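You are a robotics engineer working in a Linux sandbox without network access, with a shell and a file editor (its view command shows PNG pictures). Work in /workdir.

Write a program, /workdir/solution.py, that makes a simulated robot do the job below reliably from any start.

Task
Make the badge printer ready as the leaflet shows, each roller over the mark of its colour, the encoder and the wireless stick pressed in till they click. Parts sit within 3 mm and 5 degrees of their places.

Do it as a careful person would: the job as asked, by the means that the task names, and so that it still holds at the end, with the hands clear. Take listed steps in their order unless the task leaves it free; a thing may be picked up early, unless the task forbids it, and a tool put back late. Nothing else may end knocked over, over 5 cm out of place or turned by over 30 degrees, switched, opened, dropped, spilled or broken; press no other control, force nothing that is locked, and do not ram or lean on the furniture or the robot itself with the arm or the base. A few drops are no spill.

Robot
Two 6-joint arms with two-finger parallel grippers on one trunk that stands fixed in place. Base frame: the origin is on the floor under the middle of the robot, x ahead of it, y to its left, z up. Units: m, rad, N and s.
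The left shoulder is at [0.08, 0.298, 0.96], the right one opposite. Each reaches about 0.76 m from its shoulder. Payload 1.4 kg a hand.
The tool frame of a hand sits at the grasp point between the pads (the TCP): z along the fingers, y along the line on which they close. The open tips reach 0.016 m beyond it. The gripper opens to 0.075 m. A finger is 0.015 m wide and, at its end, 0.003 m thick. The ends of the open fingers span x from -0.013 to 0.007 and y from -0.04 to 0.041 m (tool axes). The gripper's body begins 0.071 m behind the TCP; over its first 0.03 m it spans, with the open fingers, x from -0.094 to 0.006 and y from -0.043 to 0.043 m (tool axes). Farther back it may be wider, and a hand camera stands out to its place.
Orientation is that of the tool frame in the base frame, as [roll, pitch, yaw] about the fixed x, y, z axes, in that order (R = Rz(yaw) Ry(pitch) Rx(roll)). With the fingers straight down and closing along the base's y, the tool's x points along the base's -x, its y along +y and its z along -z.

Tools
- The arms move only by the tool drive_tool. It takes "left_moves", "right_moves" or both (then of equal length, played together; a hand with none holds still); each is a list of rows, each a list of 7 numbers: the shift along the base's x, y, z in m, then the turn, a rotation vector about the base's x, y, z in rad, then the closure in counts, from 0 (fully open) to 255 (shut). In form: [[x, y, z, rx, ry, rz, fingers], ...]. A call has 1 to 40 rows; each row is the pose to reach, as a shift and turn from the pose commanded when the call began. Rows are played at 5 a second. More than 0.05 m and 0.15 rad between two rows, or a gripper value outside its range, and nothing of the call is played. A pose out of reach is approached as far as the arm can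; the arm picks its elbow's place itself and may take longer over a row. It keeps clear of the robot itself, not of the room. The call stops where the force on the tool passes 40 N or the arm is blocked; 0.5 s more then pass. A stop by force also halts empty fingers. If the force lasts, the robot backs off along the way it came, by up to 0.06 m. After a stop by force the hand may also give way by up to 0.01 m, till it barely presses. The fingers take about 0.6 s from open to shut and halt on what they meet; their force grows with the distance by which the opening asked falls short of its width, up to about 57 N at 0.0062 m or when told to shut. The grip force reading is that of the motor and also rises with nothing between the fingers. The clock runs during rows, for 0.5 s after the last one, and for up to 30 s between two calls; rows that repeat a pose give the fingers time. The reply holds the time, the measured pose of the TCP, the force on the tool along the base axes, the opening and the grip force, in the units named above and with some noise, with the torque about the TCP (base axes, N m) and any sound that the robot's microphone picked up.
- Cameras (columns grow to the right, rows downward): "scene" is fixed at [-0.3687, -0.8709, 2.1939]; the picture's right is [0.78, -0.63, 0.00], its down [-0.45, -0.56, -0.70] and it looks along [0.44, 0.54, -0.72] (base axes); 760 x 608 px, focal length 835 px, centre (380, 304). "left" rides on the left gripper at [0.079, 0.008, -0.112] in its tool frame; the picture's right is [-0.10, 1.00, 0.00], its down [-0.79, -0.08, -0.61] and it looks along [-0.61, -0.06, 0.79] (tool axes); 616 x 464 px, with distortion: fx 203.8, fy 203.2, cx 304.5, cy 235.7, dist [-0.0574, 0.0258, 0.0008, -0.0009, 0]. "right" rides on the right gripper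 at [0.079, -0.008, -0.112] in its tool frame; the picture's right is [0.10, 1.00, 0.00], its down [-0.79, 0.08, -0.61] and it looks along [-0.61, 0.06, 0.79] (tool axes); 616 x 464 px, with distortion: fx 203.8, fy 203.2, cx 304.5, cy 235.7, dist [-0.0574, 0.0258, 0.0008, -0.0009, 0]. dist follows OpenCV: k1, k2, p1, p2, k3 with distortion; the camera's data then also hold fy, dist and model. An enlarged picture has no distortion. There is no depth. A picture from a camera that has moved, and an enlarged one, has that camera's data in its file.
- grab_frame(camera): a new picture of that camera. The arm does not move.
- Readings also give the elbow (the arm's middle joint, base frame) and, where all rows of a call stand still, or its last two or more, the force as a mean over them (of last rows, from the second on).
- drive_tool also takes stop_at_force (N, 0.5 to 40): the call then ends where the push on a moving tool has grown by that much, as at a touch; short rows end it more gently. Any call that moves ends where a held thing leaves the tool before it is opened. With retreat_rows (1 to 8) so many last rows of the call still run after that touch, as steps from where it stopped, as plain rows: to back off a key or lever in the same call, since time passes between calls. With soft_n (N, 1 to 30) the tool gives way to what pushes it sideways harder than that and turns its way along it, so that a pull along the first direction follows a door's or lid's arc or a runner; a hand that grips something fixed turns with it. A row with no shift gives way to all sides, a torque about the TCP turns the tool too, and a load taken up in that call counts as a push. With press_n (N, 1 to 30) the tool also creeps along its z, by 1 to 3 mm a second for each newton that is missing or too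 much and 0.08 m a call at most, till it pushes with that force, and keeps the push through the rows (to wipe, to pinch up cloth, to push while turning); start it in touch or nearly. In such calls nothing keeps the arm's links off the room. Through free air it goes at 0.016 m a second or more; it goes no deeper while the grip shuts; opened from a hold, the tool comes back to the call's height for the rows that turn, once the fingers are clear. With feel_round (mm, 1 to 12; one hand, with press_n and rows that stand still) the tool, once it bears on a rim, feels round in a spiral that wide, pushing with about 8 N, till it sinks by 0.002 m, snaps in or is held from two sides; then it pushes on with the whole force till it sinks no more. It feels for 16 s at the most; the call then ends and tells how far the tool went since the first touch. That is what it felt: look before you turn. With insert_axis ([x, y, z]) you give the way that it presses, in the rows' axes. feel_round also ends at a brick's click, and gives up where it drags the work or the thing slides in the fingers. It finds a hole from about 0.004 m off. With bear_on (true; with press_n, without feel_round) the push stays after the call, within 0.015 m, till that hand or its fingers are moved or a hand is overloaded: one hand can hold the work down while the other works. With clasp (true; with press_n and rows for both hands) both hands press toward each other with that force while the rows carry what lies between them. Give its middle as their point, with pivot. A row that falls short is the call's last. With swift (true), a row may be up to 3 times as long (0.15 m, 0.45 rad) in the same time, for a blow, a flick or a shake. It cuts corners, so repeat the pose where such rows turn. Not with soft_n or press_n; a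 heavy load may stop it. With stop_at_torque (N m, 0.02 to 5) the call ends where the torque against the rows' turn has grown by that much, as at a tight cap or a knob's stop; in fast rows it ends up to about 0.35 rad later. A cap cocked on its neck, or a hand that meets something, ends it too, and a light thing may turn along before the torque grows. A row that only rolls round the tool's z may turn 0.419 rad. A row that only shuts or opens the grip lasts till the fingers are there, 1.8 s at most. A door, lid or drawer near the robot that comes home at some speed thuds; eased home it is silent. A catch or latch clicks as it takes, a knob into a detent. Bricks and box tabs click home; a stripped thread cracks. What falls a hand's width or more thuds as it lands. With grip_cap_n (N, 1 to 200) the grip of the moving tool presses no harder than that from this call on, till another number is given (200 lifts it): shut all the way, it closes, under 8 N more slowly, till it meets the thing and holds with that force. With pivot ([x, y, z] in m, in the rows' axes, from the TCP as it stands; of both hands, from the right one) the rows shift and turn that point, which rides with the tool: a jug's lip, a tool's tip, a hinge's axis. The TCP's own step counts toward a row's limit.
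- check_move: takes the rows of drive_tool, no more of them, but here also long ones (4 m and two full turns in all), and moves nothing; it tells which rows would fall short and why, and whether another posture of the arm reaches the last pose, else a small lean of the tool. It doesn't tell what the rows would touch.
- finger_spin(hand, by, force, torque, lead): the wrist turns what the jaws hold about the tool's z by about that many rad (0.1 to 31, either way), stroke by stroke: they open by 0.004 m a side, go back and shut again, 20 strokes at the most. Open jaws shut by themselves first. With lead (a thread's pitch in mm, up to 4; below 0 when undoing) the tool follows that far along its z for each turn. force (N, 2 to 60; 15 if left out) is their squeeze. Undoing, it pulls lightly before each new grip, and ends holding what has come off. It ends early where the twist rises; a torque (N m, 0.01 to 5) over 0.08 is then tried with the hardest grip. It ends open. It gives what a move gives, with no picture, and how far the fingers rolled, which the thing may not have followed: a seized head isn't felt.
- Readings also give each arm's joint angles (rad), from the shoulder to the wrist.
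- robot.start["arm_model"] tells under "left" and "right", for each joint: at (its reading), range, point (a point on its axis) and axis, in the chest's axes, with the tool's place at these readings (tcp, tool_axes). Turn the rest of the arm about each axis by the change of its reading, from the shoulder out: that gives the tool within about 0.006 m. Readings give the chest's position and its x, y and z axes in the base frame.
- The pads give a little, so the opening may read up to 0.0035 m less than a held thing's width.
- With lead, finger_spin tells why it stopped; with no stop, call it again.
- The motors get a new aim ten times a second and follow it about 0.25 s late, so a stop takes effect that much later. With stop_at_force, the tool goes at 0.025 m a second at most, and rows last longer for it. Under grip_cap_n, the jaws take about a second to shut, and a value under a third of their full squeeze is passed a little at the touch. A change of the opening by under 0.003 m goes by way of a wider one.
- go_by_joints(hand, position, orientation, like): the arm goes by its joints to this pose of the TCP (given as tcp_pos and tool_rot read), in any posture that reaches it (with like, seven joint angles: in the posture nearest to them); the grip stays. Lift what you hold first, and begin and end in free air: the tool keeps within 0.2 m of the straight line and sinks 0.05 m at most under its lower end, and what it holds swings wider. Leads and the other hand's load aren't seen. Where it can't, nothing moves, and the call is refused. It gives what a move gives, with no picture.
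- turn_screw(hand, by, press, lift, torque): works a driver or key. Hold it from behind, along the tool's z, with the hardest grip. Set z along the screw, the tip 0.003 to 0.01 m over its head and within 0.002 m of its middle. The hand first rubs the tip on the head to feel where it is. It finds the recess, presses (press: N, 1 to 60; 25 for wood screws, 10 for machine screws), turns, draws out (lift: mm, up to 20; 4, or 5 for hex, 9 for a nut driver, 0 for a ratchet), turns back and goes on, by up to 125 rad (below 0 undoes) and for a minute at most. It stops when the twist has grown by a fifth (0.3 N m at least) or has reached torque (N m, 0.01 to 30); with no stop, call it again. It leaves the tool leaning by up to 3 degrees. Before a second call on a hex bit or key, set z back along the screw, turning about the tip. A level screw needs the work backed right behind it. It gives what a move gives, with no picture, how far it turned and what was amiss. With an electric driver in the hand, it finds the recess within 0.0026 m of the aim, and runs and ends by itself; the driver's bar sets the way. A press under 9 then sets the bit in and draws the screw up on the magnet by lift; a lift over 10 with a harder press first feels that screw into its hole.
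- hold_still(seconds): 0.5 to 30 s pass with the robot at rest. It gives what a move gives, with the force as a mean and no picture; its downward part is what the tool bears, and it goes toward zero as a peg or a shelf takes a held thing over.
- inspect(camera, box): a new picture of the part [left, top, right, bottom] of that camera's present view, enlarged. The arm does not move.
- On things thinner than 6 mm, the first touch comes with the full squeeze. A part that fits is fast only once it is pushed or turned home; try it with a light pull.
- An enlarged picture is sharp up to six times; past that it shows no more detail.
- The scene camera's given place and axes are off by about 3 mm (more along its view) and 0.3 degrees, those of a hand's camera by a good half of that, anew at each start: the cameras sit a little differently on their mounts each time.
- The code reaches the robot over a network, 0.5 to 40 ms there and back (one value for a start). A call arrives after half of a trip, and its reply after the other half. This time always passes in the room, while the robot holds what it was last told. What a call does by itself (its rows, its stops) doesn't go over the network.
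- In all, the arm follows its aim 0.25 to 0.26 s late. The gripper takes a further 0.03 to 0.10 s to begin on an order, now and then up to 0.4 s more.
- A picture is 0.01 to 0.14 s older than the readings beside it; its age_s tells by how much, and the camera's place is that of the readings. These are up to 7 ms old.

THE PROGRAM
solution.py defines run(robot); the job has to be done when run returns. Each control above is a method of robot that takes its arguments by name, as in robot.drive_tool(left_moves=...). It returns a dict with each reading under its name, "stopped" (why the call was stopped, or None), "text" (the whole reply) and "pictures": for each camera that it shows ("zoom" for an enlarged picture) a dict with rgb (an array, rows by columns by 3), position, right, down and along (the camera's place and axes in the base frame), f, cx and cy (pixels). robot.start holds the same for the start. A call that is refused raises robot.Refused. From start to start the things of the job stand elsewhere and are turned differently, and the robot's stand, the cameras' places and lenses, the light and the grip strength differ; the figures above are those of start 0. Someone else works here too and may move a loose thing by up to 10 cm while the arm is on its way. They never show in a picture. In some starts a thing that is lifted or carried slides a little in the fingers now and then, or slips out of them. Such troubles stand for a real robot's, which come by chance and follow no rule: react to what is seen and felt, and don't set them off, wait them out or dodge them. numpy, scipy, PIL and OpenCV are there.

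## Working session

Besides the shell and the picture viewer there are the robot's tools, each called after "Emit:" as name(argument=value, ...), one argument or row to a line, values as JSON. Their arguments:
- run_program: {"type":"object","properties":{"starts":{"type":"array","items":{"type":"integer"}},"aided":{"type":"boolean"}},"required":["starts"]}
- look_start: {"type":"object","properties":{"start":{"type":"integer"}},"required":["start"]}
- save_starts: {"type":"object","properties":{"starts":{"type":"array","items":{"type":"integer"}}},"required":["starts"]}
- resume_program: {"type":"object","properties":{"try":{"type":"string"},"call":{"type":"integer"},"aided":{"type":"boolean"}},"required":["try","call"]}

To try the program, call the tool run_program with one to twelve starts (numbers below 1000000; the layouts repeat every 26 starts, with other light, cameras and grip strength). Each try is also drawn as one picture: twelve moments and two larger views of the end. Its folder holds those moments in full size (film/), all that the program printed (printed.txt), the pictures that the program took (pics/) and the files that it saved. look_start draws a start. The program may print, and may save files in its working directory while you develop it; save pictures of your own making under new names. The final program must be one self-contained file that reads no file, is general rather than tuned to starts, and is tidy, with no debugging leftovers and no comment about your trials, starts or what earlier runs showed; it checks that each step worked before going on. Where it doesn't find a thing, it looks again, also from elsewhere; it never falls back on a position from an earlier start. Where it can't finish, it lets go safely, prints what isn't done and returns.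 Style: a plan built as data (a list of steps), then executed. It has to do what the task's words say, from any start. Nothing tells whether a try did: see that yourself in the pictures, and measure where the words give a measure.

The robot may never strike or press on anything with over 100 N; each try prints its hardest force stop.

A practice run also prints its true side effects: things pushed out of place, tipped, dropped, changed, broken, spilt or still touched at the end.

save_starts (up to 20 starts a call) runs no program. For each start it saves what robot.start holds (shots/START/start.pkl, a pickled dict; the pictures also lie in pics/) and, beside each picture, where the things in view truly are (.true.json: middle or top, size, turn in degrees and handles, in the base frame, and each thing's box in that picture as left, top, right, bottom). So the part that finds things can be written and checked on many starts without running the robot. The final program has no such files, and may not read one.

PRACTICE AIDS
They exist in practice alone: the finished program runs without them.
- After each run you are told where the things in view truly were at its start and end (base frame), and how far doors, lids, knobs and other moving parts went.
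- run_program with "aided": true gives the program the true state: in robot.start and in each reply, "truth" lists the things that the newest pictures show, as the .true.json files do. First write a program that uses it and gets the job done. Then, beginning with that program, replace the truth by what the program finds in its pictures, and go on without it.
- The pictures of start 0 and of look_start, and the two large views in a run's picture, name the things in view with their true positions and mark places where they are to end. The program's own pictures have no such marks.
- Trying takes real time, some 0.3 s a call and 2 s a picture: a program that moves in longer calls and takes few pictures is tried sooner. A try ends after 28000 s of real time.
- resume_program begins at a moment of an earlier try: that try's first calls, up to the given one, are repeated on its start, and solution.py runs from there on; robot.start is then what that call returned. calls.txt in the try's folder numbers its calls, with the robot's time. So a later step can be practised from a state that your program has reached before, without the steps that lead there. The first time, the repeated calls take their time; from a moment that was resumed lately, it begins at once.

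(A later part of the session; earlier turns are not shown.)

```bash
cd /workdir/dev; ls; wc -l src/*.py; cat mk.sh; ls /workdir /workdir/runs 2>/dev/null
```

```text
aided.py
bundle.py
col.py
devlog.py
exp1.py
exp2.py
exp3.py
exp4.py
exp5.py
exp6.py
exp7.py
exp8.py
exp9.py
fake.py
fr.py
h_job_old.py
kin0.py
kin1.py
lay.py
layouts.json
leaflets.json
lib.py
m1.png
m2.png
mk.sh
models_p.py
models_q.py
mont.py
o1.txt
o2.txt
ov.png
ov.py
ov0.png
ov1.png
ov12.png
ov16.png
ov4.png
ov8.png
ov_012_start2.png
ov_015_start0.png
ov_015_start5.png
ov_015_start9.png
rv.py
sim.py
src
src_bak1
src_bak2
t1.py
t10.py
t11.py
t12.py
t13.py
t14.py
t15.py
t16.py
t17.py
t18.py
t19.py
t2.pkl
t2.py
t20.py
t21.py
t22.pkl
t22.py
t23.py
t24.py
t25.py
t26.py
t27.py
t28.py
t29.py
t3.pkl
t3.py
t30.py
t31.py
t32.py
t33.py
t34.py
t35.py
t36.py
t37.py
t38.py
t39.py
t4.py
t40.py
t41.py
t42.py
t5.py
t6.py
t7.py
t8.py
t9.py
tri.py
  260 src/a_geom.py
  115 src/b_arm.py
  209 src/c_vision.py
  165 src/d_things.py
  328 src/e_motion.py
  186 src/f_plan.py
  235 src/g_find.py
  309 src/h_job.py
 1807 total
#!/bin/bash
# usage: mk.sh extra.py...
cd /workdir/dev
python - "$@" <<'P'
import sys,glob,json
s=''.join(open(f).read() for f in sorted(glob.glob('src/*.py')))
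for f in sys.argv[1:]:
    if f=='aided.py':
        L={int(k):{n:[*e['centre'][:2],e['yaw']] for n,e in v.items()} for k,v in json.load(open('layouts.json')).items()}
        L[4].update({'badge printer':[.58,.13,-90],'stick stand':L[4]['wireless stick']}); L[8]['badge printer']=[.53,.18,-90]
        s+='\nLAY='+repr(L)+'\n'
    s+='\n'+open(f).read()
open('../solution.py','w').write(s); compile(s,'s','exec')
P
/workdir:
dev
pics
runs
shots
solution.py
start0

/workdir/runs:
002_start0
004_start0
005_start1
005_start10
005_start12
005_start15
005_start35
005_start44
005_start5
005_start9
006_start13
006_start14
006_start9
007_start9
008_start13
008_start14
009_start0
009_start11
009_start15
009_start16
009_start19
009_start2
009_start3
009_start4
009_start5
009_start6
009_start7
009_start8
010_start16
011_start1
012_start0
012_start2
012_start5
012_start9
013_start2
014_start2
015_start0
015_start5
015_start9
016_start1
016_start12
016_start14
016_start4
017_start1
017_start12
017_start14
017_start4
018_start8
019_start16
020_start11
021_start11
```

```bash
cd /workdir/dev; cat src/a_geom.py src/b_arm.py
```

```text
from contextlib import suppress
from copy import copy
from functools import lru_cache
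from itertools import product

import cv2
import numpy as np
from numpy.linalg import inv, norm

MM = 1e-3
DEG = np.pi / 180
UP = np.array([0.0, 0.0, 1.0])
TABLE = 0.74


# ---------------------------------------------------------------- rigid motions

def turn(vector):
    """Rotation matrix of a rotation vector."""
    return cv2.Rodrigues(np.asarray(vector, float))[0]


def unturn(rotation):
    """Rotation vector of a rotation matrix."""
    m = rotation[:3, :3]
    axis = 0.5 * np.array([m[2, 1] - m[1, 2], m[0, 2] - m[2, 0], m[1, 0] - m[0, 1]])
    sine, cosine = norm(axis), 0.5 * (np.trace(m) - 1)
    if cosine < -0.99:
        return cv2.Rodrigues(np.ascontiguousarray(m))[0].ravel()
    return axis * (np.arctan2(sine, cosine) / sine if sine > 1e-12 else 1.0)


def frame(place=(0, 0, 0), rotation=None):
    pose = np.eye(4)
    pose[:3, 3] = place
    if rotation is not None:
        pose[:3, :3] = rotation
    return pose


def flat(x, y, z, yaw=0.0):
    """Pose of something that stands level."""
    return frame((x, y, z), turn((0, 0, yaw)))


def nudge(step):
    """Pose of a six-vector: a shift, then a rotation vector."""
    return frame(step[:3], turn(step[3:]))


def offset(a, b):
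    """The six-vector that leads from pose a to pose b, in the axes of a."""
    d = inv(a) @ b
    return np.r_[d[:3, 3], unturn(d)]


def adjoint(pose):
    """Carries six-vectors from the axes of a pose to those of its parent."""
    r, (x, y, z) = pose[:3, :3], pose[:3, 3]
    a = np.zeros((6, 6))
    a[:3, :3] = a[3:, 3:] = r
    a[:3, 3:] = np.array([[0, -z, y], [z, 0, -x], [-y, x, 0]]) @ r
    return a


def carry(pose, points):
    return np.asarray(points) @ pose[:3, :3].T + pose[:3, 3]


def carry_each(poses, points):
    return points @ poses[..., :3, :3].swapaxes(-1, -2) + poses[..., None, :3, 3]


def shifted(pose, shift):
    return frame(pose[:3, 3] + shift, pose[:3, :3])


def heading(pose):
    return np.arctan2(pose[1, 0], pose[0, 0])


def unit(v):
    return v / np.maximum(norm(v, axis=-1, keepdims=True), 1e-12)


def spread(mm, degrees):
    """Covariance of a six-vector from standard deviations."""
    return np.diag(np.r_[np.ones(3) * mm * MM, np.ones(3) * degrees * DEG] ** 2)


# ---------------------------------------------------------------- shapes

# Colours relative to the table top; None where the colour is not known.
PAINTS = {
    "table": (1.0, 1.0, 1.0), "deck": (0.34, 0.34, 0.37), "black": (0.2, 0.2, 0.21),
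    "grey": (0.62, 0.64, 0.7), "slate": (0.38, 0.42, 0.48), "beige": (1.2, 1.18, 1.13),
    "white": (1.3, 1.3, 1.3), "teal": (0.24, 0.8, 0.85), "red": (1.08, 0.3, 0.27),
    "blue": (0.3, 0.68, 1.28), "yellow": (1.35, 1.12, 0.3), "gold": (1.0, 0.78, 0.25),
    "orange": (1.3, 0.65, 0.15), "wood": (0.98, 0.72, 0.48), "purple": (0.8, 0.27, 0.65),
    "cyan": (0.2, 0.85, 1.15), "pink": (1.0, 0.2, 0.55), "olive": (0.62, 0.7, 0.56),
    "steel": None,
}
PAINT_NAMES = list(PAINTS)
PAINT_RGB = np.array([c or (np.nan,) * 3 for c in PAINTS.values()])


class Solid:
    """A convex outline (mm) drawn out along one of the axes; it may taper to a second outline."""

    def __init__(self, outline, axis, span, paint, fillet=0.0, smooth=False, taper=None):
        count = len(outline)
        across = [k for k in range(3) if k != axis]
        low, high = np.zeros((2, count, 3))
        low[:, across], high[:, across] = outline, outline if taper is None else taper
        low[:, axis], high[:, axis] = min(span), max(span)
        low, high = low * MM, high * MM
        walls = unit(np.cross(np.roll(low, -1, 0) - low, high - low))
        walls *= np.sign(np.sum(walls * (low - low.mean(0)), 1))[:, None]
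        cap = np.tile(np.eye(3)[axis], (count, 1))
        self.corners = np.r_[low, high]
        self.normals = np.r_[walls, -cap[:1], cap[:1]]
        self.levels = np.sum(self.normals * np.r_[low, low[:1], high[:1]], 1)
        self.paint, self.fillet = PAINT_NAMES.index(paint), fillet * MM
        none = np.zeros((count, 1))
        self.edges = np.r_[np.c_[low, high, walls, np.roll(walls, 1, 0), none + smooth],
                           np.c_[low, np.roll(low, -1, 0), walls, -cap, none],
                           np.c_[high, np.roll(high, -1, 0), walls, cap, none]]

    def moved(self, pose):
        solid, r, e = copy(self), pose[:3, :3].T, self.edges
        solid.corners, solid.normals = carry(pose, self.corners), self.normals @ r
        solid.levels = self.levels + solid.normals @ pose[:3, 3]
        solid.edges = np.c_[carry(pose, e[:, :3]), carry(pose, e[:, 3:6]), e[:, 6:9] @ r, e[:, 9:12] @ r, e[:, 12:]]
        return solid


def span(extent):
    return (-extent, extent) if np.isscalar(extent) else extent


def box(x, y, z, paint, **more):
    """A box; each extent is a half width or a pair of bounds."""
    (x0, x1), (y0, y1) = span(x), span(y)
    return Solid([(x0, y0), (x1, y0), (x1, y1), (x0, y1)], 2, span(z), paint, **more)


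def rod(axis, centre, radius, extent, paint, sides=20):
    angles = (np.arange(sides) + 0.5) * 2 * np.pi / sides
    outline = np.c_[np.cos(angles), np.sin(angles)] * radius * 1.006 + centre
    return Solid(outline, axis, span(extent), paint, smooth=True)


def both(extent):
    return [extent, (-extent[1], -extent[0])]


def lip(inner, width, z, bevel, side, centre=0.0):
    """Outline of a wall that is bevelled on its inner side."""
    points = [(inner, z[0]), (inner + width, z[0]), (inner + width, z[1]),
              (inner + bevel[0], z[1]), (inner, z[1] - bevel[1])]
    return [(centre + side * u, v) for u, v in points]


def rim(x, y, half_x, half_y, width, z, bevel, paint):
    """Four bevelled walls round an opening."""
    along_x = (x - half_x - width, x + half_x + width)
    along_y = (y - half_y - width, y + half_y + width)
    return ([Solid(lip(half_x, width, z, bevel, s, x), 1, along_y, paint) for s in (1, -1)]
            + [Solid(lip(half_y, width, z, bevel, s, y), 0, along_x, paint) for s in (1, -1)])


class Shape:
    """A rigid union of convex solids."""

    def __init__(self, solids):
        self.solids = solids
        self.normals = np.concatenate([s.normals for s in solids]).astype(np.float32)
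        self.levels = np.concatenate([s.levels for s in solids]).astype(np.float32)
        sizes = [len(s.levels) for s in solids]
        self.first = np.cumsum([0] + sizes[:-1])
        self.owner = np.repeat(np.arange(len(solids)), sizes)
        self.paints = np.array([s.paint for s in solids])
        self.corners = np.concatenate([s.corners for s in solids])
        self.low, self.high = self.corners.min(0), self.corners.max(0)
        self.middle = (self.low + self.high) / 2
        self.radius = norm(self.high - self.low) / 2
        pieces = []
        for solid in solids:
            for edge in solid.edges:
                a, b = edge[:3], edge[3:6]
                length = norm(b - a)
                if length < 0.4 * MM + 2 * solid.fillet:
                    continue
                trim = solid.fillet / length
                cuts = np.linspace(trim, 1 - trim, int(length / 0.02) + 2)[:, None]
                ends = a + cuts * (b - a)
                pieces += [np.r_[p, q, edge[6:], solid.fillet] for p, q in zip(ends, ends[1:])]
        self.edges = np.array(pieces)

    def cast(self, eye, rays):
        """Distance, face normal and paint where unit rays from the eye first meet the shape."""
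        distance = np.full(len(rays), np.inf)
        normal, paint = np.zeros((len(rays), 3)), np.zeros(len(rays), int)
        towards = self.middle - eye
        near = np.flatnonzero(towards @ towards - (rays @ towards) ** 2 < self.radius ** 2)
        if len(near):
            slope = self.normals @ rays[near].T.astype(np.float32)
            slope[np.abs(slope) < 1e-9] = 1e-9
            reach = (self.levels - self.normals @ eye).astype(np.float32)[:, None] / slope
            entries = np.where(slope < 0, reach, -np.inf)
            enter = np.maximum.reduceat(entries, self.first)
            leave = np.minimum.reduceat(np.where(slope > 0, reach, np.inf), self.first)
            enter[(enter > leave) | (enter < 0)] = np.inf
            solid, nearest = enter.argmin(0), enter.min(0)
            face = np.where(self.owner[:, None] == solid, entries, -np.inf).argmax(0)
            distance[near], normal[near], paint[near] = nearest, self.normals[face], self.paints[solid]
        return distance, normal, paint

    def gap(self, points):
        """Lower bound of the distance of points from the shape; negative inside."""
        heights = self.normals @ points.T.astype(np.float32) - self.levels[:, None]
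        return np.maximum.reduceat(heights, self.first).min(0)

    def skin(self, point, reach):
        """Points on the surface round a point."""
        found = []
        for solid in self.solids:
            low, high = solid.corners.min(0), solid.corners.max(0)
            marks = [np.linspace(a, b, int((b - a) / 0.002) + 2) for a, b in zip(low, high)]
            points = np.stack(np.meshgrid(*marks), -1).reshape(-1, 3)
            found.append(points[norm(points - point, axis=1) < reach])
        points = np.concatenate(found)
        return points[np.abs(self.gap(points)) < 0.1 * MM].astype(np.float32)


def cast(scene, eye, rays):
    """Like Shape.cast for a list of (shape, pose); a ray that meets nothing shows the table."""
    distance = np.full(len(rays), np.inf)
    normal, paint = np.tile(UP, (len(rays), 1)), np.zeros(len(rays), int)
    for shape, pose in scene:
        r = pose[:3, :3]
        d, n, p = shape.cast((eye - pose[:3, 3]) @ r, rays @ r)
        nearer = d < distance
        distance[nearer], normal[nearer], paint[nearer] = d[nearer], n[nearer] @ r.T, p[nearer]
    return distance, normal, paint


def room(points, radii, wanted, obstacles):
    """For each set of balls, the least share of its wanted room that a ball has (at most 1)."""
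    share = np.minimum((points[..., 2] - TABLE - radii) / wanted, 1.0)
    radii, wanted = np.broadcast_to(radii, share.shape), np.broadcast_to(wanted, share.shape)
    low, high = points.reshape(-1, 3).min(0), points.reshape(-1, 3).max(0)
    for shape, pose in obstacles:
        middle = carry(pose, shape.middle)
        if norm(middle - np.clip(middle, low, high)) < shape.radius + 0.08:
            local = carry(inv(pose), points)
            near = np.all(np.abs(local - shape.middle) < (shape.high - shape.low) / 2 + (radii + wanted)[..., None], -1)
            if near.any():
                share[near] = np.minimum(share[near], (shape.gap(local[near]) - radii[near]) / wanted[near])
    return share.min(-1)


# ---------------------------------------------------------------- the arms

SIDES = {"left": 1, "right": -1}
SHOULDER = np.array([0.06, 0.3, 0.96])
SHOULDER_OFFSET, UPPER_ARM, FOREARM, WRIST = 0.02, 0.264, 0.2523, 0.074
TOOL_OFFSET = np.array([0.044, 0.0, 0.1664])
# Joint angles are counted from the arm that stands straight up, about these axes.
JOINT_AXES = (2, 1, 1, 1, 0, 2)
JOINT_LOW = np.array([-2.58, -1.536, 0.0, -1.295, -1.536, -2.059])
JOINT_HIGH = np.array([2.58, 2.059, 2.814, 1.776, 1.536, 2.059])
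FULL_GAP = 0.075
PAD = np.array([0.5, 0.0, 10.5]) * MM


def spin(axis, angles):
    """Poses turned by some angles about one of the axes."""
    i, j = (axis + 1) % 3, (axis + 2) % 3
    poses = np.tile(np.eye(4), np.shape(angles) + (1, 1))
    poses[..., i, i] = poses[..., j, j] = np.cos(angles)
    poses[..., j, i], poses[..., i, j] = np.sin(angles), -np.sin(angles)
    return poses


def links(side, joints):
    """The frames behind each of the six joints, and that of the tool."""
    steps = (SHOULDER * (1, side, 1), (SHOULDER_OFFSET, 0, 0), (0, 0, UPPER_ARM),
             (0, 0, FOREARM), (0, 0, WRIST), (0, 0, 0))
    pose, frames = np.eye(4), []
    for k, (step, axis) in enumerate(zip(steps, JOINT_AXES)):
        pose = pose @ frame(step) @ spin(axis, joints[..., k])
        frames.append(pose)
    return frames + [pose @ frame(TOOL_OFFSET)]


def twists(frames):
    """The six-vectors by which the joints move the hand, in the axes of the room."""
    return np.array([adjoint(pose)[:, 3 + axis] for pose, axis in zip(frames, JOINT_AXES)]).T


def postures(side, poses):
    """Joint angles for tool poses; out of reach, the elbow is straight."""
    r, place = poses[..., :3, :3], poses[..., :3, 3]
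    wrist = place - r @ TOOL_OFFSET - SHOULDER * (1, side, 1)
    swing = np.arctan2(wrist[..., 1], wrist[..., 0])
    outward = np.stack([np.cos(swing), np.sin(swing), 0 * swing], -1)
    across = np.cross(UP, outward)
    lean = np.sum(r[..., 2] * across, -1)
    link = unit(r[..., 2] - lean[..., None] * across)
    hub = wrist - WRIST * link
    out, height = np.sum(hub * outward, -1) - SHOULDER_OFFSET, hub[..., 2]
    cosine = (out ** 2 + height ** 2 - UPPER_ARM ** 2 - FOREARM ** 2) / (2 * UPPER_ARM * FOREARM)
    bend = np.arccos(np.clip(cosine, -1, 1))
    lift = np.arctan2(out, height) - np.arctan2(FOREARM * np.sin(bend), UPPER_ARM + FOREARM * np.cos(bend))
    pitch = np.arctan2(np.sum(link * outward, -1), link[..., 2]) % (2 * np.pi)
    x0 = np.cross(across, link)
    roll = np.arctan2(np.sum(r[..., 0] * np.cross(r[..., 2], x0), -1), np.sum(r[..., 0] * x0, -1))
    return np.stack([swing, lift, bend, pitch - lift - bend, -np.arcsin(np.clip(lean, -1, 1)), roll], -1)


def strain(joints):
    """The cost of postures near a joint's end or at full stretch; infinite where too near."""
    room = np.minimum(joints - JOINT_LOW, JOINT_HIGH - joints) / DEG
    least, easy = np.array([5, 5, 14, 5, 5, 5]), np.array([15, 15, 48, 15, 15, 15])
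    cost = np.clip((easy - room) / (easy - least), 0, None) ** 2 @ (1, 1, 4, 1, 1, 1)
    return np.where(np.all(room > least, -1), cost, np.inf)


def hand_rotation(yaw, tilt, roll=0.0):
    """The tool's axes, with the fingers leaning toward yaw by tilt; unless it is rolled, the camera looks that way."""
    return turn((0, 0, yaw)) @ turn((0, -tilt, 0)) @ np.diag([-1.0, 1.0, -1.0]) @ turn((0, 0, roll))


def from_angles(angles):
    roll, pitch, yaw = angles
    return turn((0, 0, yaw)) @ turn((0, pitch, 0)) @ turn((roll, 0, 0))


def to_angles(r):
    return [float(np.arctan2(r[2, 1], r[2, 2])), float(-np.arcsin(np.clip(r[2, 0], -1, 1))),
            float(np.arctan2(r[1, 0], r[0, 0]))]


# Cuts through a shut finger, from the root to the tip: z, the bounds in x, the bounds in y (mm).
FINGER = np.array([(-62, -94, 6, 4, 25), (-51, -56, 5.6, 4, 25.2), (-10.5, -29.4, 6.5, 0.9, 7.3), (16, -5.1, 6, 0, 2.9)])
HAND_BODY = Shape([box((-96, 8), 62, (-88, -50), "black"), rod(2, (-44, 0), 30, (-200, -88), "black", 8)])


@lru_cache(maxsize=None)
def fingers(gap_mm):
    """The outer parts of both fingers at an opening."""
    def cut(row, side):
        _, x0, x1, y0, y1 = row
        return [(x, side * (y + gap_mm / 2)) for x, y in ((x0, y0), (x1, y0), (x1, y1), (x0, y1))]
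    shape = Shape([Solid(cut(a, side), 2, (a[0], b[0]), "black", taper=cut(b, side))
                   for a, b in zip(FINGER[1:], FINGER[2:]) for side in (1, -1)])
    heights = shape.edges[:, [2, 5]]
    shape.edges = shape.edges[(np.ptp(heights, axis=1) > 0.1 * MM) | (heights[:, 0] > 0.015)]
    return shape


@lru_cache(maxsize=None)
def hand_balls(gap_mm):
    """Balls that outline the hand: place in the tool's axes, radius, and the room each should have."""
    balls = []
    for z in (16, 12, 8, 3, -3, -10.5, -19, -28, -39, -51, -57):
        x0, x1, *faces = (np.interp(z, FINGER[:, 0], FINGER[:, k]) for k in range(1, 5))
        for x in np.linspace(x0, x1, 3 + (z < 5) + (z < -15)):
            balls += [(x, side * (y + gap_mm / 2), z, 0, 2.5 + 0.05 * (16 - z)) for y in faces for side in (1, -1)]
    half = max(43, 25 + gap_mm / 2)
    balls += [(x, y, z, 0, 8) for x in np.linspace(-96, 8, 5) for y in np.linspace(-half, half, 5) for z in (-62, -88)]
    balls += [(x, 0, -121, 7, 8) for x in (10, 35, 60)] + [(86, y, -121, 16, 9) for y in (-9, 9)]
    balls += [(-44, 0, -105, 32, 10), (-44, 0, -135, 32, 10), (-44, 0, -166, 42, 12)]
    return np.array(balls) * MM
```

```bash
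cd /workdir/dev; cat src/c_vision.py
```

```text
# ---------------------------------------------------------------- fitting shapes to pictures

def tint(colours):
    """The hue and saturation of colours, whatever their brightness."""
    logs = np.log(colours + np.float32(6))
    return logs - logs.mean(-1, keepdims=True)


PAINT_TINTS = np.nan_to_num(tint(PAINT_RGB * 110))


def likeness(tints, paints, lenience=1.0):
    """How well tints suit paints, from 0 to 1; gloss and shade may weaken a tint."""
    wanted = PAINT_TINTS[paints]
    size = norm(wanted, axis=-1)
    share = np.clip(np.sum(tints * wanted, -1) / (size ** 2 + 1e-6), 0.5, 1.25)
    return 1 / (1 + (norm(tints - share[..., None] * wanted, axis=-1) / (0.26 + 0.1 * size) / lenience) ** 4)


def table_tint(rgb):
    """The commonest tint in the brighter half of a picture."""
    colours = cv2.blur(rgb, (5, 5))[::6, ::6].reshape(-1, 3).astype(np.float32)
    tints = tint(colours[colours.sum(1) >= np.median(colours.sum(1))])
    best = np.median(tints, 0)
    for width in (0.1, 0.05, 0.03):
        best = np.average(tints, 0, np.exp(-0.5 * np.sum((tints - best) ** 2, 1) / width ** 2) + 1e-9)
    return best


class View:
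    """A picture without distortion, the pose of its camera, and the tint that grey has in it."""

    def __init__(self, picture, pose=None, grey=None):
        self.rgb = picture["rgb"]
        self.grey = table_tint(self.rgb) if grey is None else grey
        self.f = picture["f"]
        self.centre = np.array([picture["cx"], picture["cy"]]) - 0.5
        self.size = np.array(self.rgb.shape[1::-1])
        self.pose = camera_pose(picture) if pose is None else pose
        self.soft = cv2.GaussianBlur(self.rgb.astype(np.float32), (0, 0), 0.6)

    def project(self, points):
        """Pixels and depths of points."""
        local = (points - self.pose[:3, 3]) @ self.pose[:3, :3]
        depth = local[..., 2]
        return self.f * local[..., :2] / np.maximum(depth, 1e-4)[..., None] + self.centre, depth

    def rays(self, pixels):
        return unit(np.c_[(pixels - self.centre) / self.f, np.ones(len(pixels))]) @ self.pose[:3, :3].T

    def holds(self, pixels, margin=0):
        return np.all((pixels > margin) & (pixels < self.size - 1 - margin), -1)

    def sample(self, pixels):
        grid = pixels.reshape(len(pixels), -1, 2).astype(np.float32)
        colours = cv2.remap(self.soft, grid, None, cv2.INTER_LINEAR, borderMode=cv2.BORDER_REPLICATE)
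        return colours.reshape(pixels.shape[:-1] + (3,))


def camera_pose(picture):
    u, _, v = np.linalg.svd(np.array([picture["right"], picture["down"], picture["along"]]).T)
    return frame(picture["position"], u @ v)


class Strokes:
    """The short pieces of a shape's edges that a view should show."""

    def __init__(self, view, shape, pose, others=(), length=14.0, most=700):
        self.view = view
        eye = view.pose[:3, 3]
        e = shape.edges
        a, b = carry(pose, e[:, :3]), carry(pose, e[:, 3:6])
        n1, n2 = e[:, 6:9] @ pose[:3, :3].T, e[:, 9:12] @ pose[:3, :3].T
        facing1, facing2 = np.sum(n1 * (eye - a), 1) > 0, np.sum(n2 * (eye - a), 1) > 0
        contour = facing1 != facing2
        (pa, da), (pb, db) = view.project(a), view.project(b)
        keep = contour | (facing1 & facing2 & (e[:, 12] == 0) & (e[:, 13] < 0.7 * MM))
        keep &= (np.minimum(da, db) > 0.02) & (view.holds(pa) | view.holds(pb))
        keep &= norm(pb - pa, axis=1) > 1.5
        keep = np.flatnonzero(keep)
        pixels = norm(pb - pa, axis=1)[keep]
        length = max(length, pixels.sum() / (2 * most))
        counts = np.maximum(np.round(pixels / length), 1).astype(int)
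        index = np.repeat(keep, counts)
        parts = np.repeat(counts, counts)
        share = (np.arange(len(index)) - np.repeat(np.cumsum(counts) - counts, counts) + 0.5) / parts
        points = a[index] + share[:, None] * (b - a)[index]
        tangent = unit((pb - pa)[index])
        normal = np.c_[-tangent[:, 1], tangent[:, 0]]
        at = view.project(points)[0]
        rays = view.rays(np.r_[at, at + 0.4 * normal, at - 0.4 * normal])
        distance, face, paint = (x.reshape((3, len(at)) + x.shape[1:])
                                 for x in cast([(shape, pose), *others], eye, rays))
        own = norm(points - eye, axis=1)
        slack = 0.3 * MM + 4 * own / view.f
        seam = (paint[1] == paint[2]) & (np.sum(face[1] * face[2], 1) > 0.93)
        seam &= np.abs(np.minimum(distance[1], 9) - np.minimum(distance[2], 9)) < slack
        shown = (distance[0] > own - 0.3 * MM) & ~seam & view.holds(at, 3)

        sides = n1[index] + n2[index]
        outward = unit(np.cross((b - a)[index], points - eye))
        outward *= np.sign(np.sum(outward * sides, 1))[:, None]
        rounding = np.where(contour[index, None], outward - sides, unit(sides) - sides)
        points = points + rounding * (e[index, 13] * (e[index, 12] == 0))[:, None]
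        shade = 0.55 + 0.45 * np.clip(face[..., 2], 0, 1)
        colour = PAINT_RGB[paint] * shade[..., None]
        step = np.nan_to_num((colour[1] - colour[2]) / (colour[1] + colour[2]).mean(1, keepdims=True))

        self.points, self.tangent, self.normal = points[shown], tangent[shown], normal[shown]
        self.step = step[shown]
        self.paints, self.known = paint[1:, shown], np.isfinite(distance[1:, shown])
        self.length = (norm(pb - pa, axis=1)[index] / parts)[shown]
        self.weight = np.clip(self.length / length, 0.2, 1.0)
        self.at, depth = view.project(self.points)
        # How each stroke moves in the picture for a nudge of the shape in its own axes.
        rows = np.zeros((len(depth), 2, 3))
        rows[:, 0, 0] = rows[:, 1, 1] = view.f
        rows[:, :, 2] = view.centre - self.at
        rows = rows / depth[:, None, None] @ view.pose[:3, :3].T @ pose[:3, :3]
        local = carry(inv(pose), self.points)
        self.flow = np.concatenate([rows, np.cross(local[:, None], rows)], 2)
        self.slopes = np.einsum("nk,nkj->nj", self.normal, self.flow)

    def edges(self, reach, keep=5):
        """Offsets and strengths (0 to 1) of the best edges across each stroke."""
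        if not len(self.at):
            return np.zeros((2, 0, keep))
        across = np.arange(-reach - 2, reach + 3)
        along = np.linspace(-0.42, 0.42, 7) * self.length[:, None]
        grid = (self.at[:, None, None] + across[None, :, None, None] * self.normal[:, None, None]
                + along[:, None, :, None] * self.tangent[:, None, None])
        profile = self.view.sample(grid).mean(2)
        change = profile[:, 2:] - profile[:, :-2]
        size = norm(change, axis=2) + 1e-6
        left, middle, right = size[:, :-2], size[:, 1:-1], size[:, 2:]
        peak = (middle > left) & (middle >= right)
        place = across[2:-2] + 0.5 * (left - right) / np.minimum(left - 2 * middle + right, -1e-6)
        contrast = middle / (profile[:, 2:-2].mean(2) + 25)
        agreement = np.einsum("nkc,nc->nk", change[:, 1:-1], unit(self.step)) / middle
        trust = np.clip(norm(self.step, axis=1) / 0.5, 0, 0.92)[:, None]
        strength = peak * contrast ** 2 / (contrast ** 2 + 0.07 ** 2)
        strength *= 1 - trust + trust * np.clip((agreement - 0.1) / 0.65, 0, 1)
        tints = np.pad(tint(profile) - self.view.grey, ((0, 0), (1, 1), (0, 0)), "edge")
        for side, paints, known in zip((tints[:, 6:], tints[:, :-6]), self.paints, self.known):
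            strength[known] *= 0.15 + 0.85 * likeness(side[known], paints[known, None])
        best = np.argsort(-strength, 1)[:, :keep]
        return np.take_along_axis(np.where(peak, place, 0), best, 1), np.take_along_axis(strength, best, 1)


class Fit:
    """A fitted pose, what the pictures tell about it, and the share of edges that were seen."""

    def __init__(self, pose, information=None, quality=0.0, count=0.0):
        self.pose, self.quality, self.count = pose, quality, count
        self.information = np.zeros((6, 6)) if information is None else information
        self.merit = quality * count / (count + 3)


def settle(steps, slopes, weight, places, strengths, mean, precision, widths):
    """Improves several guesses of a nudge at once, pulling strokes onto the nearest edges."""
    for width in widths:
        miss = places - (steps @ slopes.T)[:, :, None]
        likely = strengths * np.exp(-0.5 * (miss / width) ** 2)
        total = likely.sum(2) + 0.12
        pull = weight / total / max(width, 0.8) ** 2
        share = likely.sum(2) * pull
        information = np.einsum("hn,ni,nj->hij", share, slopes, slopes, optimize=True)
        push = ((likely * places).sum(2) * pull) @ slopes + 4 * precision @ mean
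        steps = np.linalg.solve(information + 4 * precision, push[..., None])[..., 0]
    away = steps - mean
    score = np.log(total / 0.12) @ weight - 2 * np.einsum("hi,ij,hj->h", away, precision, away)
    return steps, score, information, np.minimum(likely.sum(2), 1)


def align(views, shape, prior, covariance, others=(), start=None, rounds=3, guesses=1500):
    """Fits a shape to the edges in some views, from a prior pose with its covariance."""
    random = np.random.default_rng(0)
    covariance = covariance + spread(0.01, 0.002)
    precision = inv(covariance)
    root = np.linalg.cholesky(covariance)
    fit = Fit(prior if start is None else start)
    for left in range(rounds - 1, -1, -1):
        strokes = [Strokes(view, shape, fit.pose, others) for view in views]
        slopes = np.concatenate([s.slopes for s in strokes])
        weight = np.concatenate([s.weight for s in strokes])
        if len(slopes) < 6:
            return Fit(fit.pose)
        scale = (0.12, 0.4, 1.0)[min(left, 2)]
        scatter = scale * np.percentile(norm(slopes @ root, axis=1), 75)
        reach = int(np.clip(3 * scatter + 3, 4, 45))
        places, strengths = np.concatenate([s.edges(reach, 4 + reach // 8) for s in strokes], 1)
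        steps = np.zeros((1, 6))
        width = np.clip(scatter / 3, 1.2, 5.0)
        if left and scatter > 1.0:
            bins = np.arange(-reach, reach + 1)
            table = (strengths[:, None] * np.exp(-0.5 * ((places[:, None] - bins[:, None]) / width) ** 2)).max(2)
            tried = random.normal(size=(guesses, 6)) @ root.T * scale
            cells = np.clip(np.round(tried @ slopes.T).astype(int) + reach, 0, 2 * reach)
            order = np.argsort(-table[np.arange(len(slopes)), cells] @ weight)
            steps = np.r_[steps, tried[order[:15]]]
        widths = np.r_[np.geomspace(width, 0.8, 6), 0.8]
        steps, score, information, seen = settle(
            steps, slopes, weight, places, strengths, offset(fit.pose, prior), precision, widths)
        best = score.argmax()
        fit = Fit(fit.pose @ nudge(steps[best]), information[best] / 4,
                  seen[best] @ weight / weight.sum(), seen[best] @ weight)
    return fit
```

```bash
cd /workdir/dev; cat src/d_things.py
```

```text
# ---------------------------------------------------------------- the things of the job
# All measures in mm. The printer's x points away from its front, its y to the catcher's end.
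# A part has the printer's axes when it is in place; its origin is the middle of its bottom.

DECK = 62
HOPPER_Y, CATCHER_Y, ROLLER_Y, SOCKET_X = -131, 130, 26, -48


def tray(half_x, half_y, height, wall, floor, paint):
    return ([box(half_x, half_y, (0, floor), paint)]
            + [box(x, half_y, (0, height), paint) for x in both((half_x - wall, half_x))]
            + [box(half_x, y, (0, height), paint) for y in both((half_y - wall, half_y))])


def bearings(half_y, notch_y, foot, floor, top, paint):
    """Two walls, each with two bevelled notches for the rollers' axles."""
    a, b, bevel = notch_y - 3.5, notch_y + 3.5, top - 4.1
    middle = [(-a, foot), (a, foot), (a, bevel), (a - 2.9, top), (2.9 - a, top), (-a, bevel)]
    end = np.array([(b, foot), (half_y, foot), (half_y, top), (b + 2.9, top), (b, bevel)])
    return [solid for x in both((30.5, 37.1)) for solid in
            [Solid(outline, 0, x, paint) for outline in (middle, end, end * (-1, 1))]
            + [box(x, y, (foot, floor), paint) for y in both((a, b))]]


def printer_solids():
    solids = [box(66, 188, (5.6, 56.7), "beige", fillet=6), box(62, 184, (56.7, DECK), "deck", fillet=1.5)]
    solids += [box(26, y, (DECK, DECK + 0.2), paint) for y, paint in zip(both((20, 32)), ("red", "blue"))]
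    solids += rim(0, 0, 43.7, 73.6, 2.7, (DECK, DECK + 6.1), (1.5, 3), "black")
    solids += rim(0, 0, 15.3, 9.3, 2.1, (DECK, DECK + 7), (1.2, 2), "grey")
    solids += rim(0, HOPPER_Y, 30.5, 47, 3.2, (DECK, DECK + 9), (2, 4), "grey")
    solids += rim(0, CATCHER_Y, 30.5, 48.5, 3.1, (DECK, DECK + 7), (2, 4), "teal")
    solids += rim(SOCKET_X, CATCHER_Y, 2.6, 6.4, 3, (DECK, DECK + 9), (1, 1), "steel")
    solids += bearings(46, ROLLER_Y, DECK, DECK + 10, DECK + 23, "grey")
    lips = (DECK, DECK + 38)
    for side, y in zip((1, -1), both((56, 68.7))):
        solids += [box(29.4, y, (DECK, DECK + 27), "grey"), Solid(lip(65.4, 3.3, lips, (2.2, 5), side), 0, span(32.7), "grey")]
        solids += [Solid(lip(29.4, 3.3, lips, (2.2, 5), s), 1, y, "grey") for s in (1, -1)]
    solids += [box((-66.2, -66), (-60, 140), (16.8, 46.3), "black"), box((-66.35, -66), (-24, 29), (22.5, 41), "olive")]
    return solids + [box((-66.2, -66), (-93.9 - 9 * k, -90.1 - 9 * k), (19.7, 43.7), "black") for k in range(8)]


def roller_solids(radius, paint):
    return [rod(0, (0, 0), radius, 28, paint), rod(0, (0, 0), 3, 38, "steel", 8)]


def cassette_solids():
    ribbon = [((-9.5, 9.5), "cyan")] + [(y, "yellow") for y in both((9.5, 28.5))] + [(y, "pink") for y in both((28.5, 36))]
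    return (tray(29, 65, 28, 2.5, 1.5, "black") + [box(25.2, y, (1.5, 2), paint) for y, paint in ribbon]
            + [rod(0, (y, 15), 12, 26.5, "purple") for y in (48, -48)])


def hopper_solids():
    return ([box(30, 46.4, (0, 3), "slate")] + [box(30, y, (0, 52), "slate") for y in both((44.4, 46.4))]
            + [box(x, y, (0, 52), "slate") for x in both((28, 30)) for y in both((15.3, 46.4))])


def holds(axis, width, xs, ys, zs, cost=0.0, slews=(), banks=()):
    """Places where the pads may meet a part, closing along its x (0) or y (1); the first cost least.

    At need the pads may be off its faces by some degrees, about the upright (slew) or the level (bank)."""
    skews = list(product(*([0] + [side * angle for angle in angles for side in (1, -1)] for angles in (slews, banks))))[1:]
    return [(np.array([x, y, z]) * MM, axis, width * MM, cost + 0.15 * (xs.index(x) + ys.index(y) + zs.index(z)), skews)
            for x in xs for y in ys for z in zs]


def face(half_x, half_y, z, *paints, y=0):
    """A level rectangle by which a thing can be spotted."""
    return np.array([0, y, z]) * MM, np.array([half_x, half_y]) * MM, paints


class Thing:
    """Something in the room, the parts that it holds and, once it has been seen, its pose and that sighting's merit."""

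    def __init__(self, name, solids, faces, load=()):
        self.name, self.shape, self.faces = name, Shape(solids), faces
        self.block = Shape([box(*zip(self.shape.low / MM, self.shape.high / MM), "table")])
        self.outline = self.block.edges[:, :3]
        self.load = {part: frame(np.array(place) * MM) for part, place in load}
        self.pose, self.merit = None, 0.0

    def loaded(self):
        """The shape and the faces of the thing together with what it holds."""
        places = {part: place if part.pose is None else inv(self.pose) @ part.pose for part, place in self.load.items()}
        solids = [solid.moved(place) for part, place in places.items() for solid in part.shape.solids]
        faces = [(carry(place, centre), *rest) for part, place in places.items() for centre, *rest in part.faces]
        return Shape(self.shape.solids + solids) if solids else self.shape, self.faces + faces

    def correct(self, step):
        if self.pose is not None:
            self.pose = self.pose @ nudge(step)


class Part(Thing):
    """A thing to be fitted to another, and its weight (N).

    It meets its guides at some height over its seat, which catch it from some distance,
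    it may be let go at some heights, and it may take some force to click."""

    def __init__(self, name, solids, top, weight, base, place, guide, catch, grips, drops=(0, 3), click=0):
        super().__init__(name, solids, [top])
        self.weight, self.base, self.place = weight, base, frame(np.array(place) * MM)
        self.guide, self.catch, self.drops = guide * MM, catch * MM, np.array(drops) * MM
        self.holds, self.click, self.misses = grips, click, 0

    def seat(self):
        return self.base.pose @ self.place


def make_parts(printer):
    knob = dict(slews=(10, 20, 30, 40), banks=(10,))
    hopper = Part("hopper", hopper_solids(), face(30, 46.4, 52, "slate"), 0.8, printer, (0, HOPPER_Y, DECK), 9, 2.2,
                  holds(0, 60, (0,), (31, -31), (38,), cost=0.3)
                  + holds(1, 2, (0, 15, -15), (45.4, -45.4), (40,), cost=0.5)
                  + holds(1, 31.1, (27, -27), (30.85, -30.85), (40,), cost=1.5, slews=(10, 20)))
    return [
        Part("feed roller", roller_solids(11, "red"), face(28, 11, 0, "red"),
             0.3, printer, (0, ROLLER_Y, DECK + 13), 13, 2.4, holds(1, 22, (0, 8, -8), (0,), (2, 3.5))),
        Part("cleaning roller", roller_solids(8, "blue"), face(28, 8, 0, "blue"),
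             0.2, printer, (0, -ROLLER_Y, DECK + 13), 13, 2.4, holds(1, 16, (0, 8, -8), (0,), (1.5, 3))),
        Part("encoder", [box(15, 9, (0, 20), "yellow")], face(15, 9, 20, "yellow"), 0.1, printer, (0, 0, DECK), 7, 1.3,
             holds(1, 18, (0,), (0,), (17, 19), **knob) + holds(0, 30, (0,), (0,), (17, 19), **knob), click=10),
        Part("ribbon cassette", cassette_solids(), face(29, 65, 28, "purple", "yellow", "cyan"),
             0.8, printer, (0, 0, DECK + 27), 11, 2.2,
             holds(0, 58, (0,), (0, 20, -20, 38, -38), (17,))
             + holds(1, 29, (0, 12, -12), (50.5, -50.5), (17,), cost=1.0)),
        Part("hood", [box(43, 73, (0, 62), "teal"), box(7, 28, (59, 80), "black", fillet=3)], face(43, 73, 62, "teal"),
             1.6, printer, (0, 0, DECK), 38, 2.2,
             holds(1, 56, (0,), (0,), (72,)) + holds(0, 14, (0,), (0, 12, -12, 20, -20), (72,), **knob)),
        hopper,
        Part("card stack", [box(27, 43, (0, 20), "white")], face(27, 43, 20, "white"), 1.2, hopper, (0, 0, 3), 49, 1.1,
             holds(0, 54, (0,), (0, 5, -5, 10, -10, 28, -28), (15.5,), slews=(6, 12, 18), banks=(5, 10)), drops=(19, 24, 30, 36, 42)),
        Part("card weight", [box(26, 41, (0, 8), "gold"), box(5, 14, (6, 20), "gold", fillet=1.5)], face(26, 41, 8, "gold"),
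             2.9, hopper, (0, 0, 23), 29, 1.8,
             holds(1, 28, (0,), (0,), (17.5,), **knob) + holds(0, 10, (0,), (0,), (17.5,), **knob), drops=(0, 6, 12)),
        Part("hopper lid", [box(27.5, 43.9, (0, 6), "teal"), box(30, 46.4, (6, 8.5), "teal"),
                            box(5, 18, (6.5, 23), "black", fillet=2)], face(30, 46.4, 8.5, "teal"),
             0.5, hopper, (0, 0, 46), 6, 1.1, holds(1, 36, (0,), (0,), (18,), **knob) + holds(0, 10, (0,), (0,), (18,), **knob)),
        Part("catcher", tray(30, 48, 28, 2.6, 2.5, "beige"), face(30, 48, 28, "beige"),
             0.4, printer, (0, CATCHER_Y, DECK), 7, 2.2,
             holds(0, 60, (0,), (0, 18, -18, 34, -34), (19,))
             + holds(1, 2.6, (0, 15, -15), (46.7, -46.7), (19, 25), cost=0.5, slews=(10, 20), banks=(10,))
             + holds(0, 2.6, (28.7, -28.7), (0, 18, -18, 32, -32), (19,), cost=0.5)),
        Part("wireless stick", [box(4.5, 9, (9, 38), "orange", fillet=1), box(2.25, 6, (0, 9), "steel")],
             face(4.5, 9, 38, "orange"), 0.1, printer, (SOCKET_X, CATCHER_Y, DECK), 9, 1.3,
             holds(1, 18, (0,), (0,), (28, 33)) + holds(0, 9, (0,), (0,), (28, 33)), click=17),
    ]


def make_holders(parts):
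    return [
        Thing("roller rest", [box(42, 46, (0, 4), "wood")] + bearings(44, 24, 4, 14, 24, "wood"), [face(42, 46, 4, "wood")],
              [(parts["feed roller"], (0, -24, 17)), (parts["cleaning roller"], (0, 24, 17))]),
        Thing("stick stand", [box(16.5, 14.3, (0, 10), "wood")] + rim(0, 0, 2.6, 6.4, 5.1, (10, 18.5), (2, 2), "wood"),
              [face(16.5, 14.3, 10, "wood")], [(parts["wireless stick"], (0, 0, 10))]),
    ]


def make_printer():
    return Thing("printer", printer_solids(), [face(26, 6, DECK, "red", y=ROLLER_Y), face(26, 6, DECK, "blue", y=-ROLLER_Y)])


def make_leaflet():
    return Thing("leaflet", [Solid([(-96, 0), (-92, 0), (60, 263), (56, 265)], 1, span(210), "white")], [])
```

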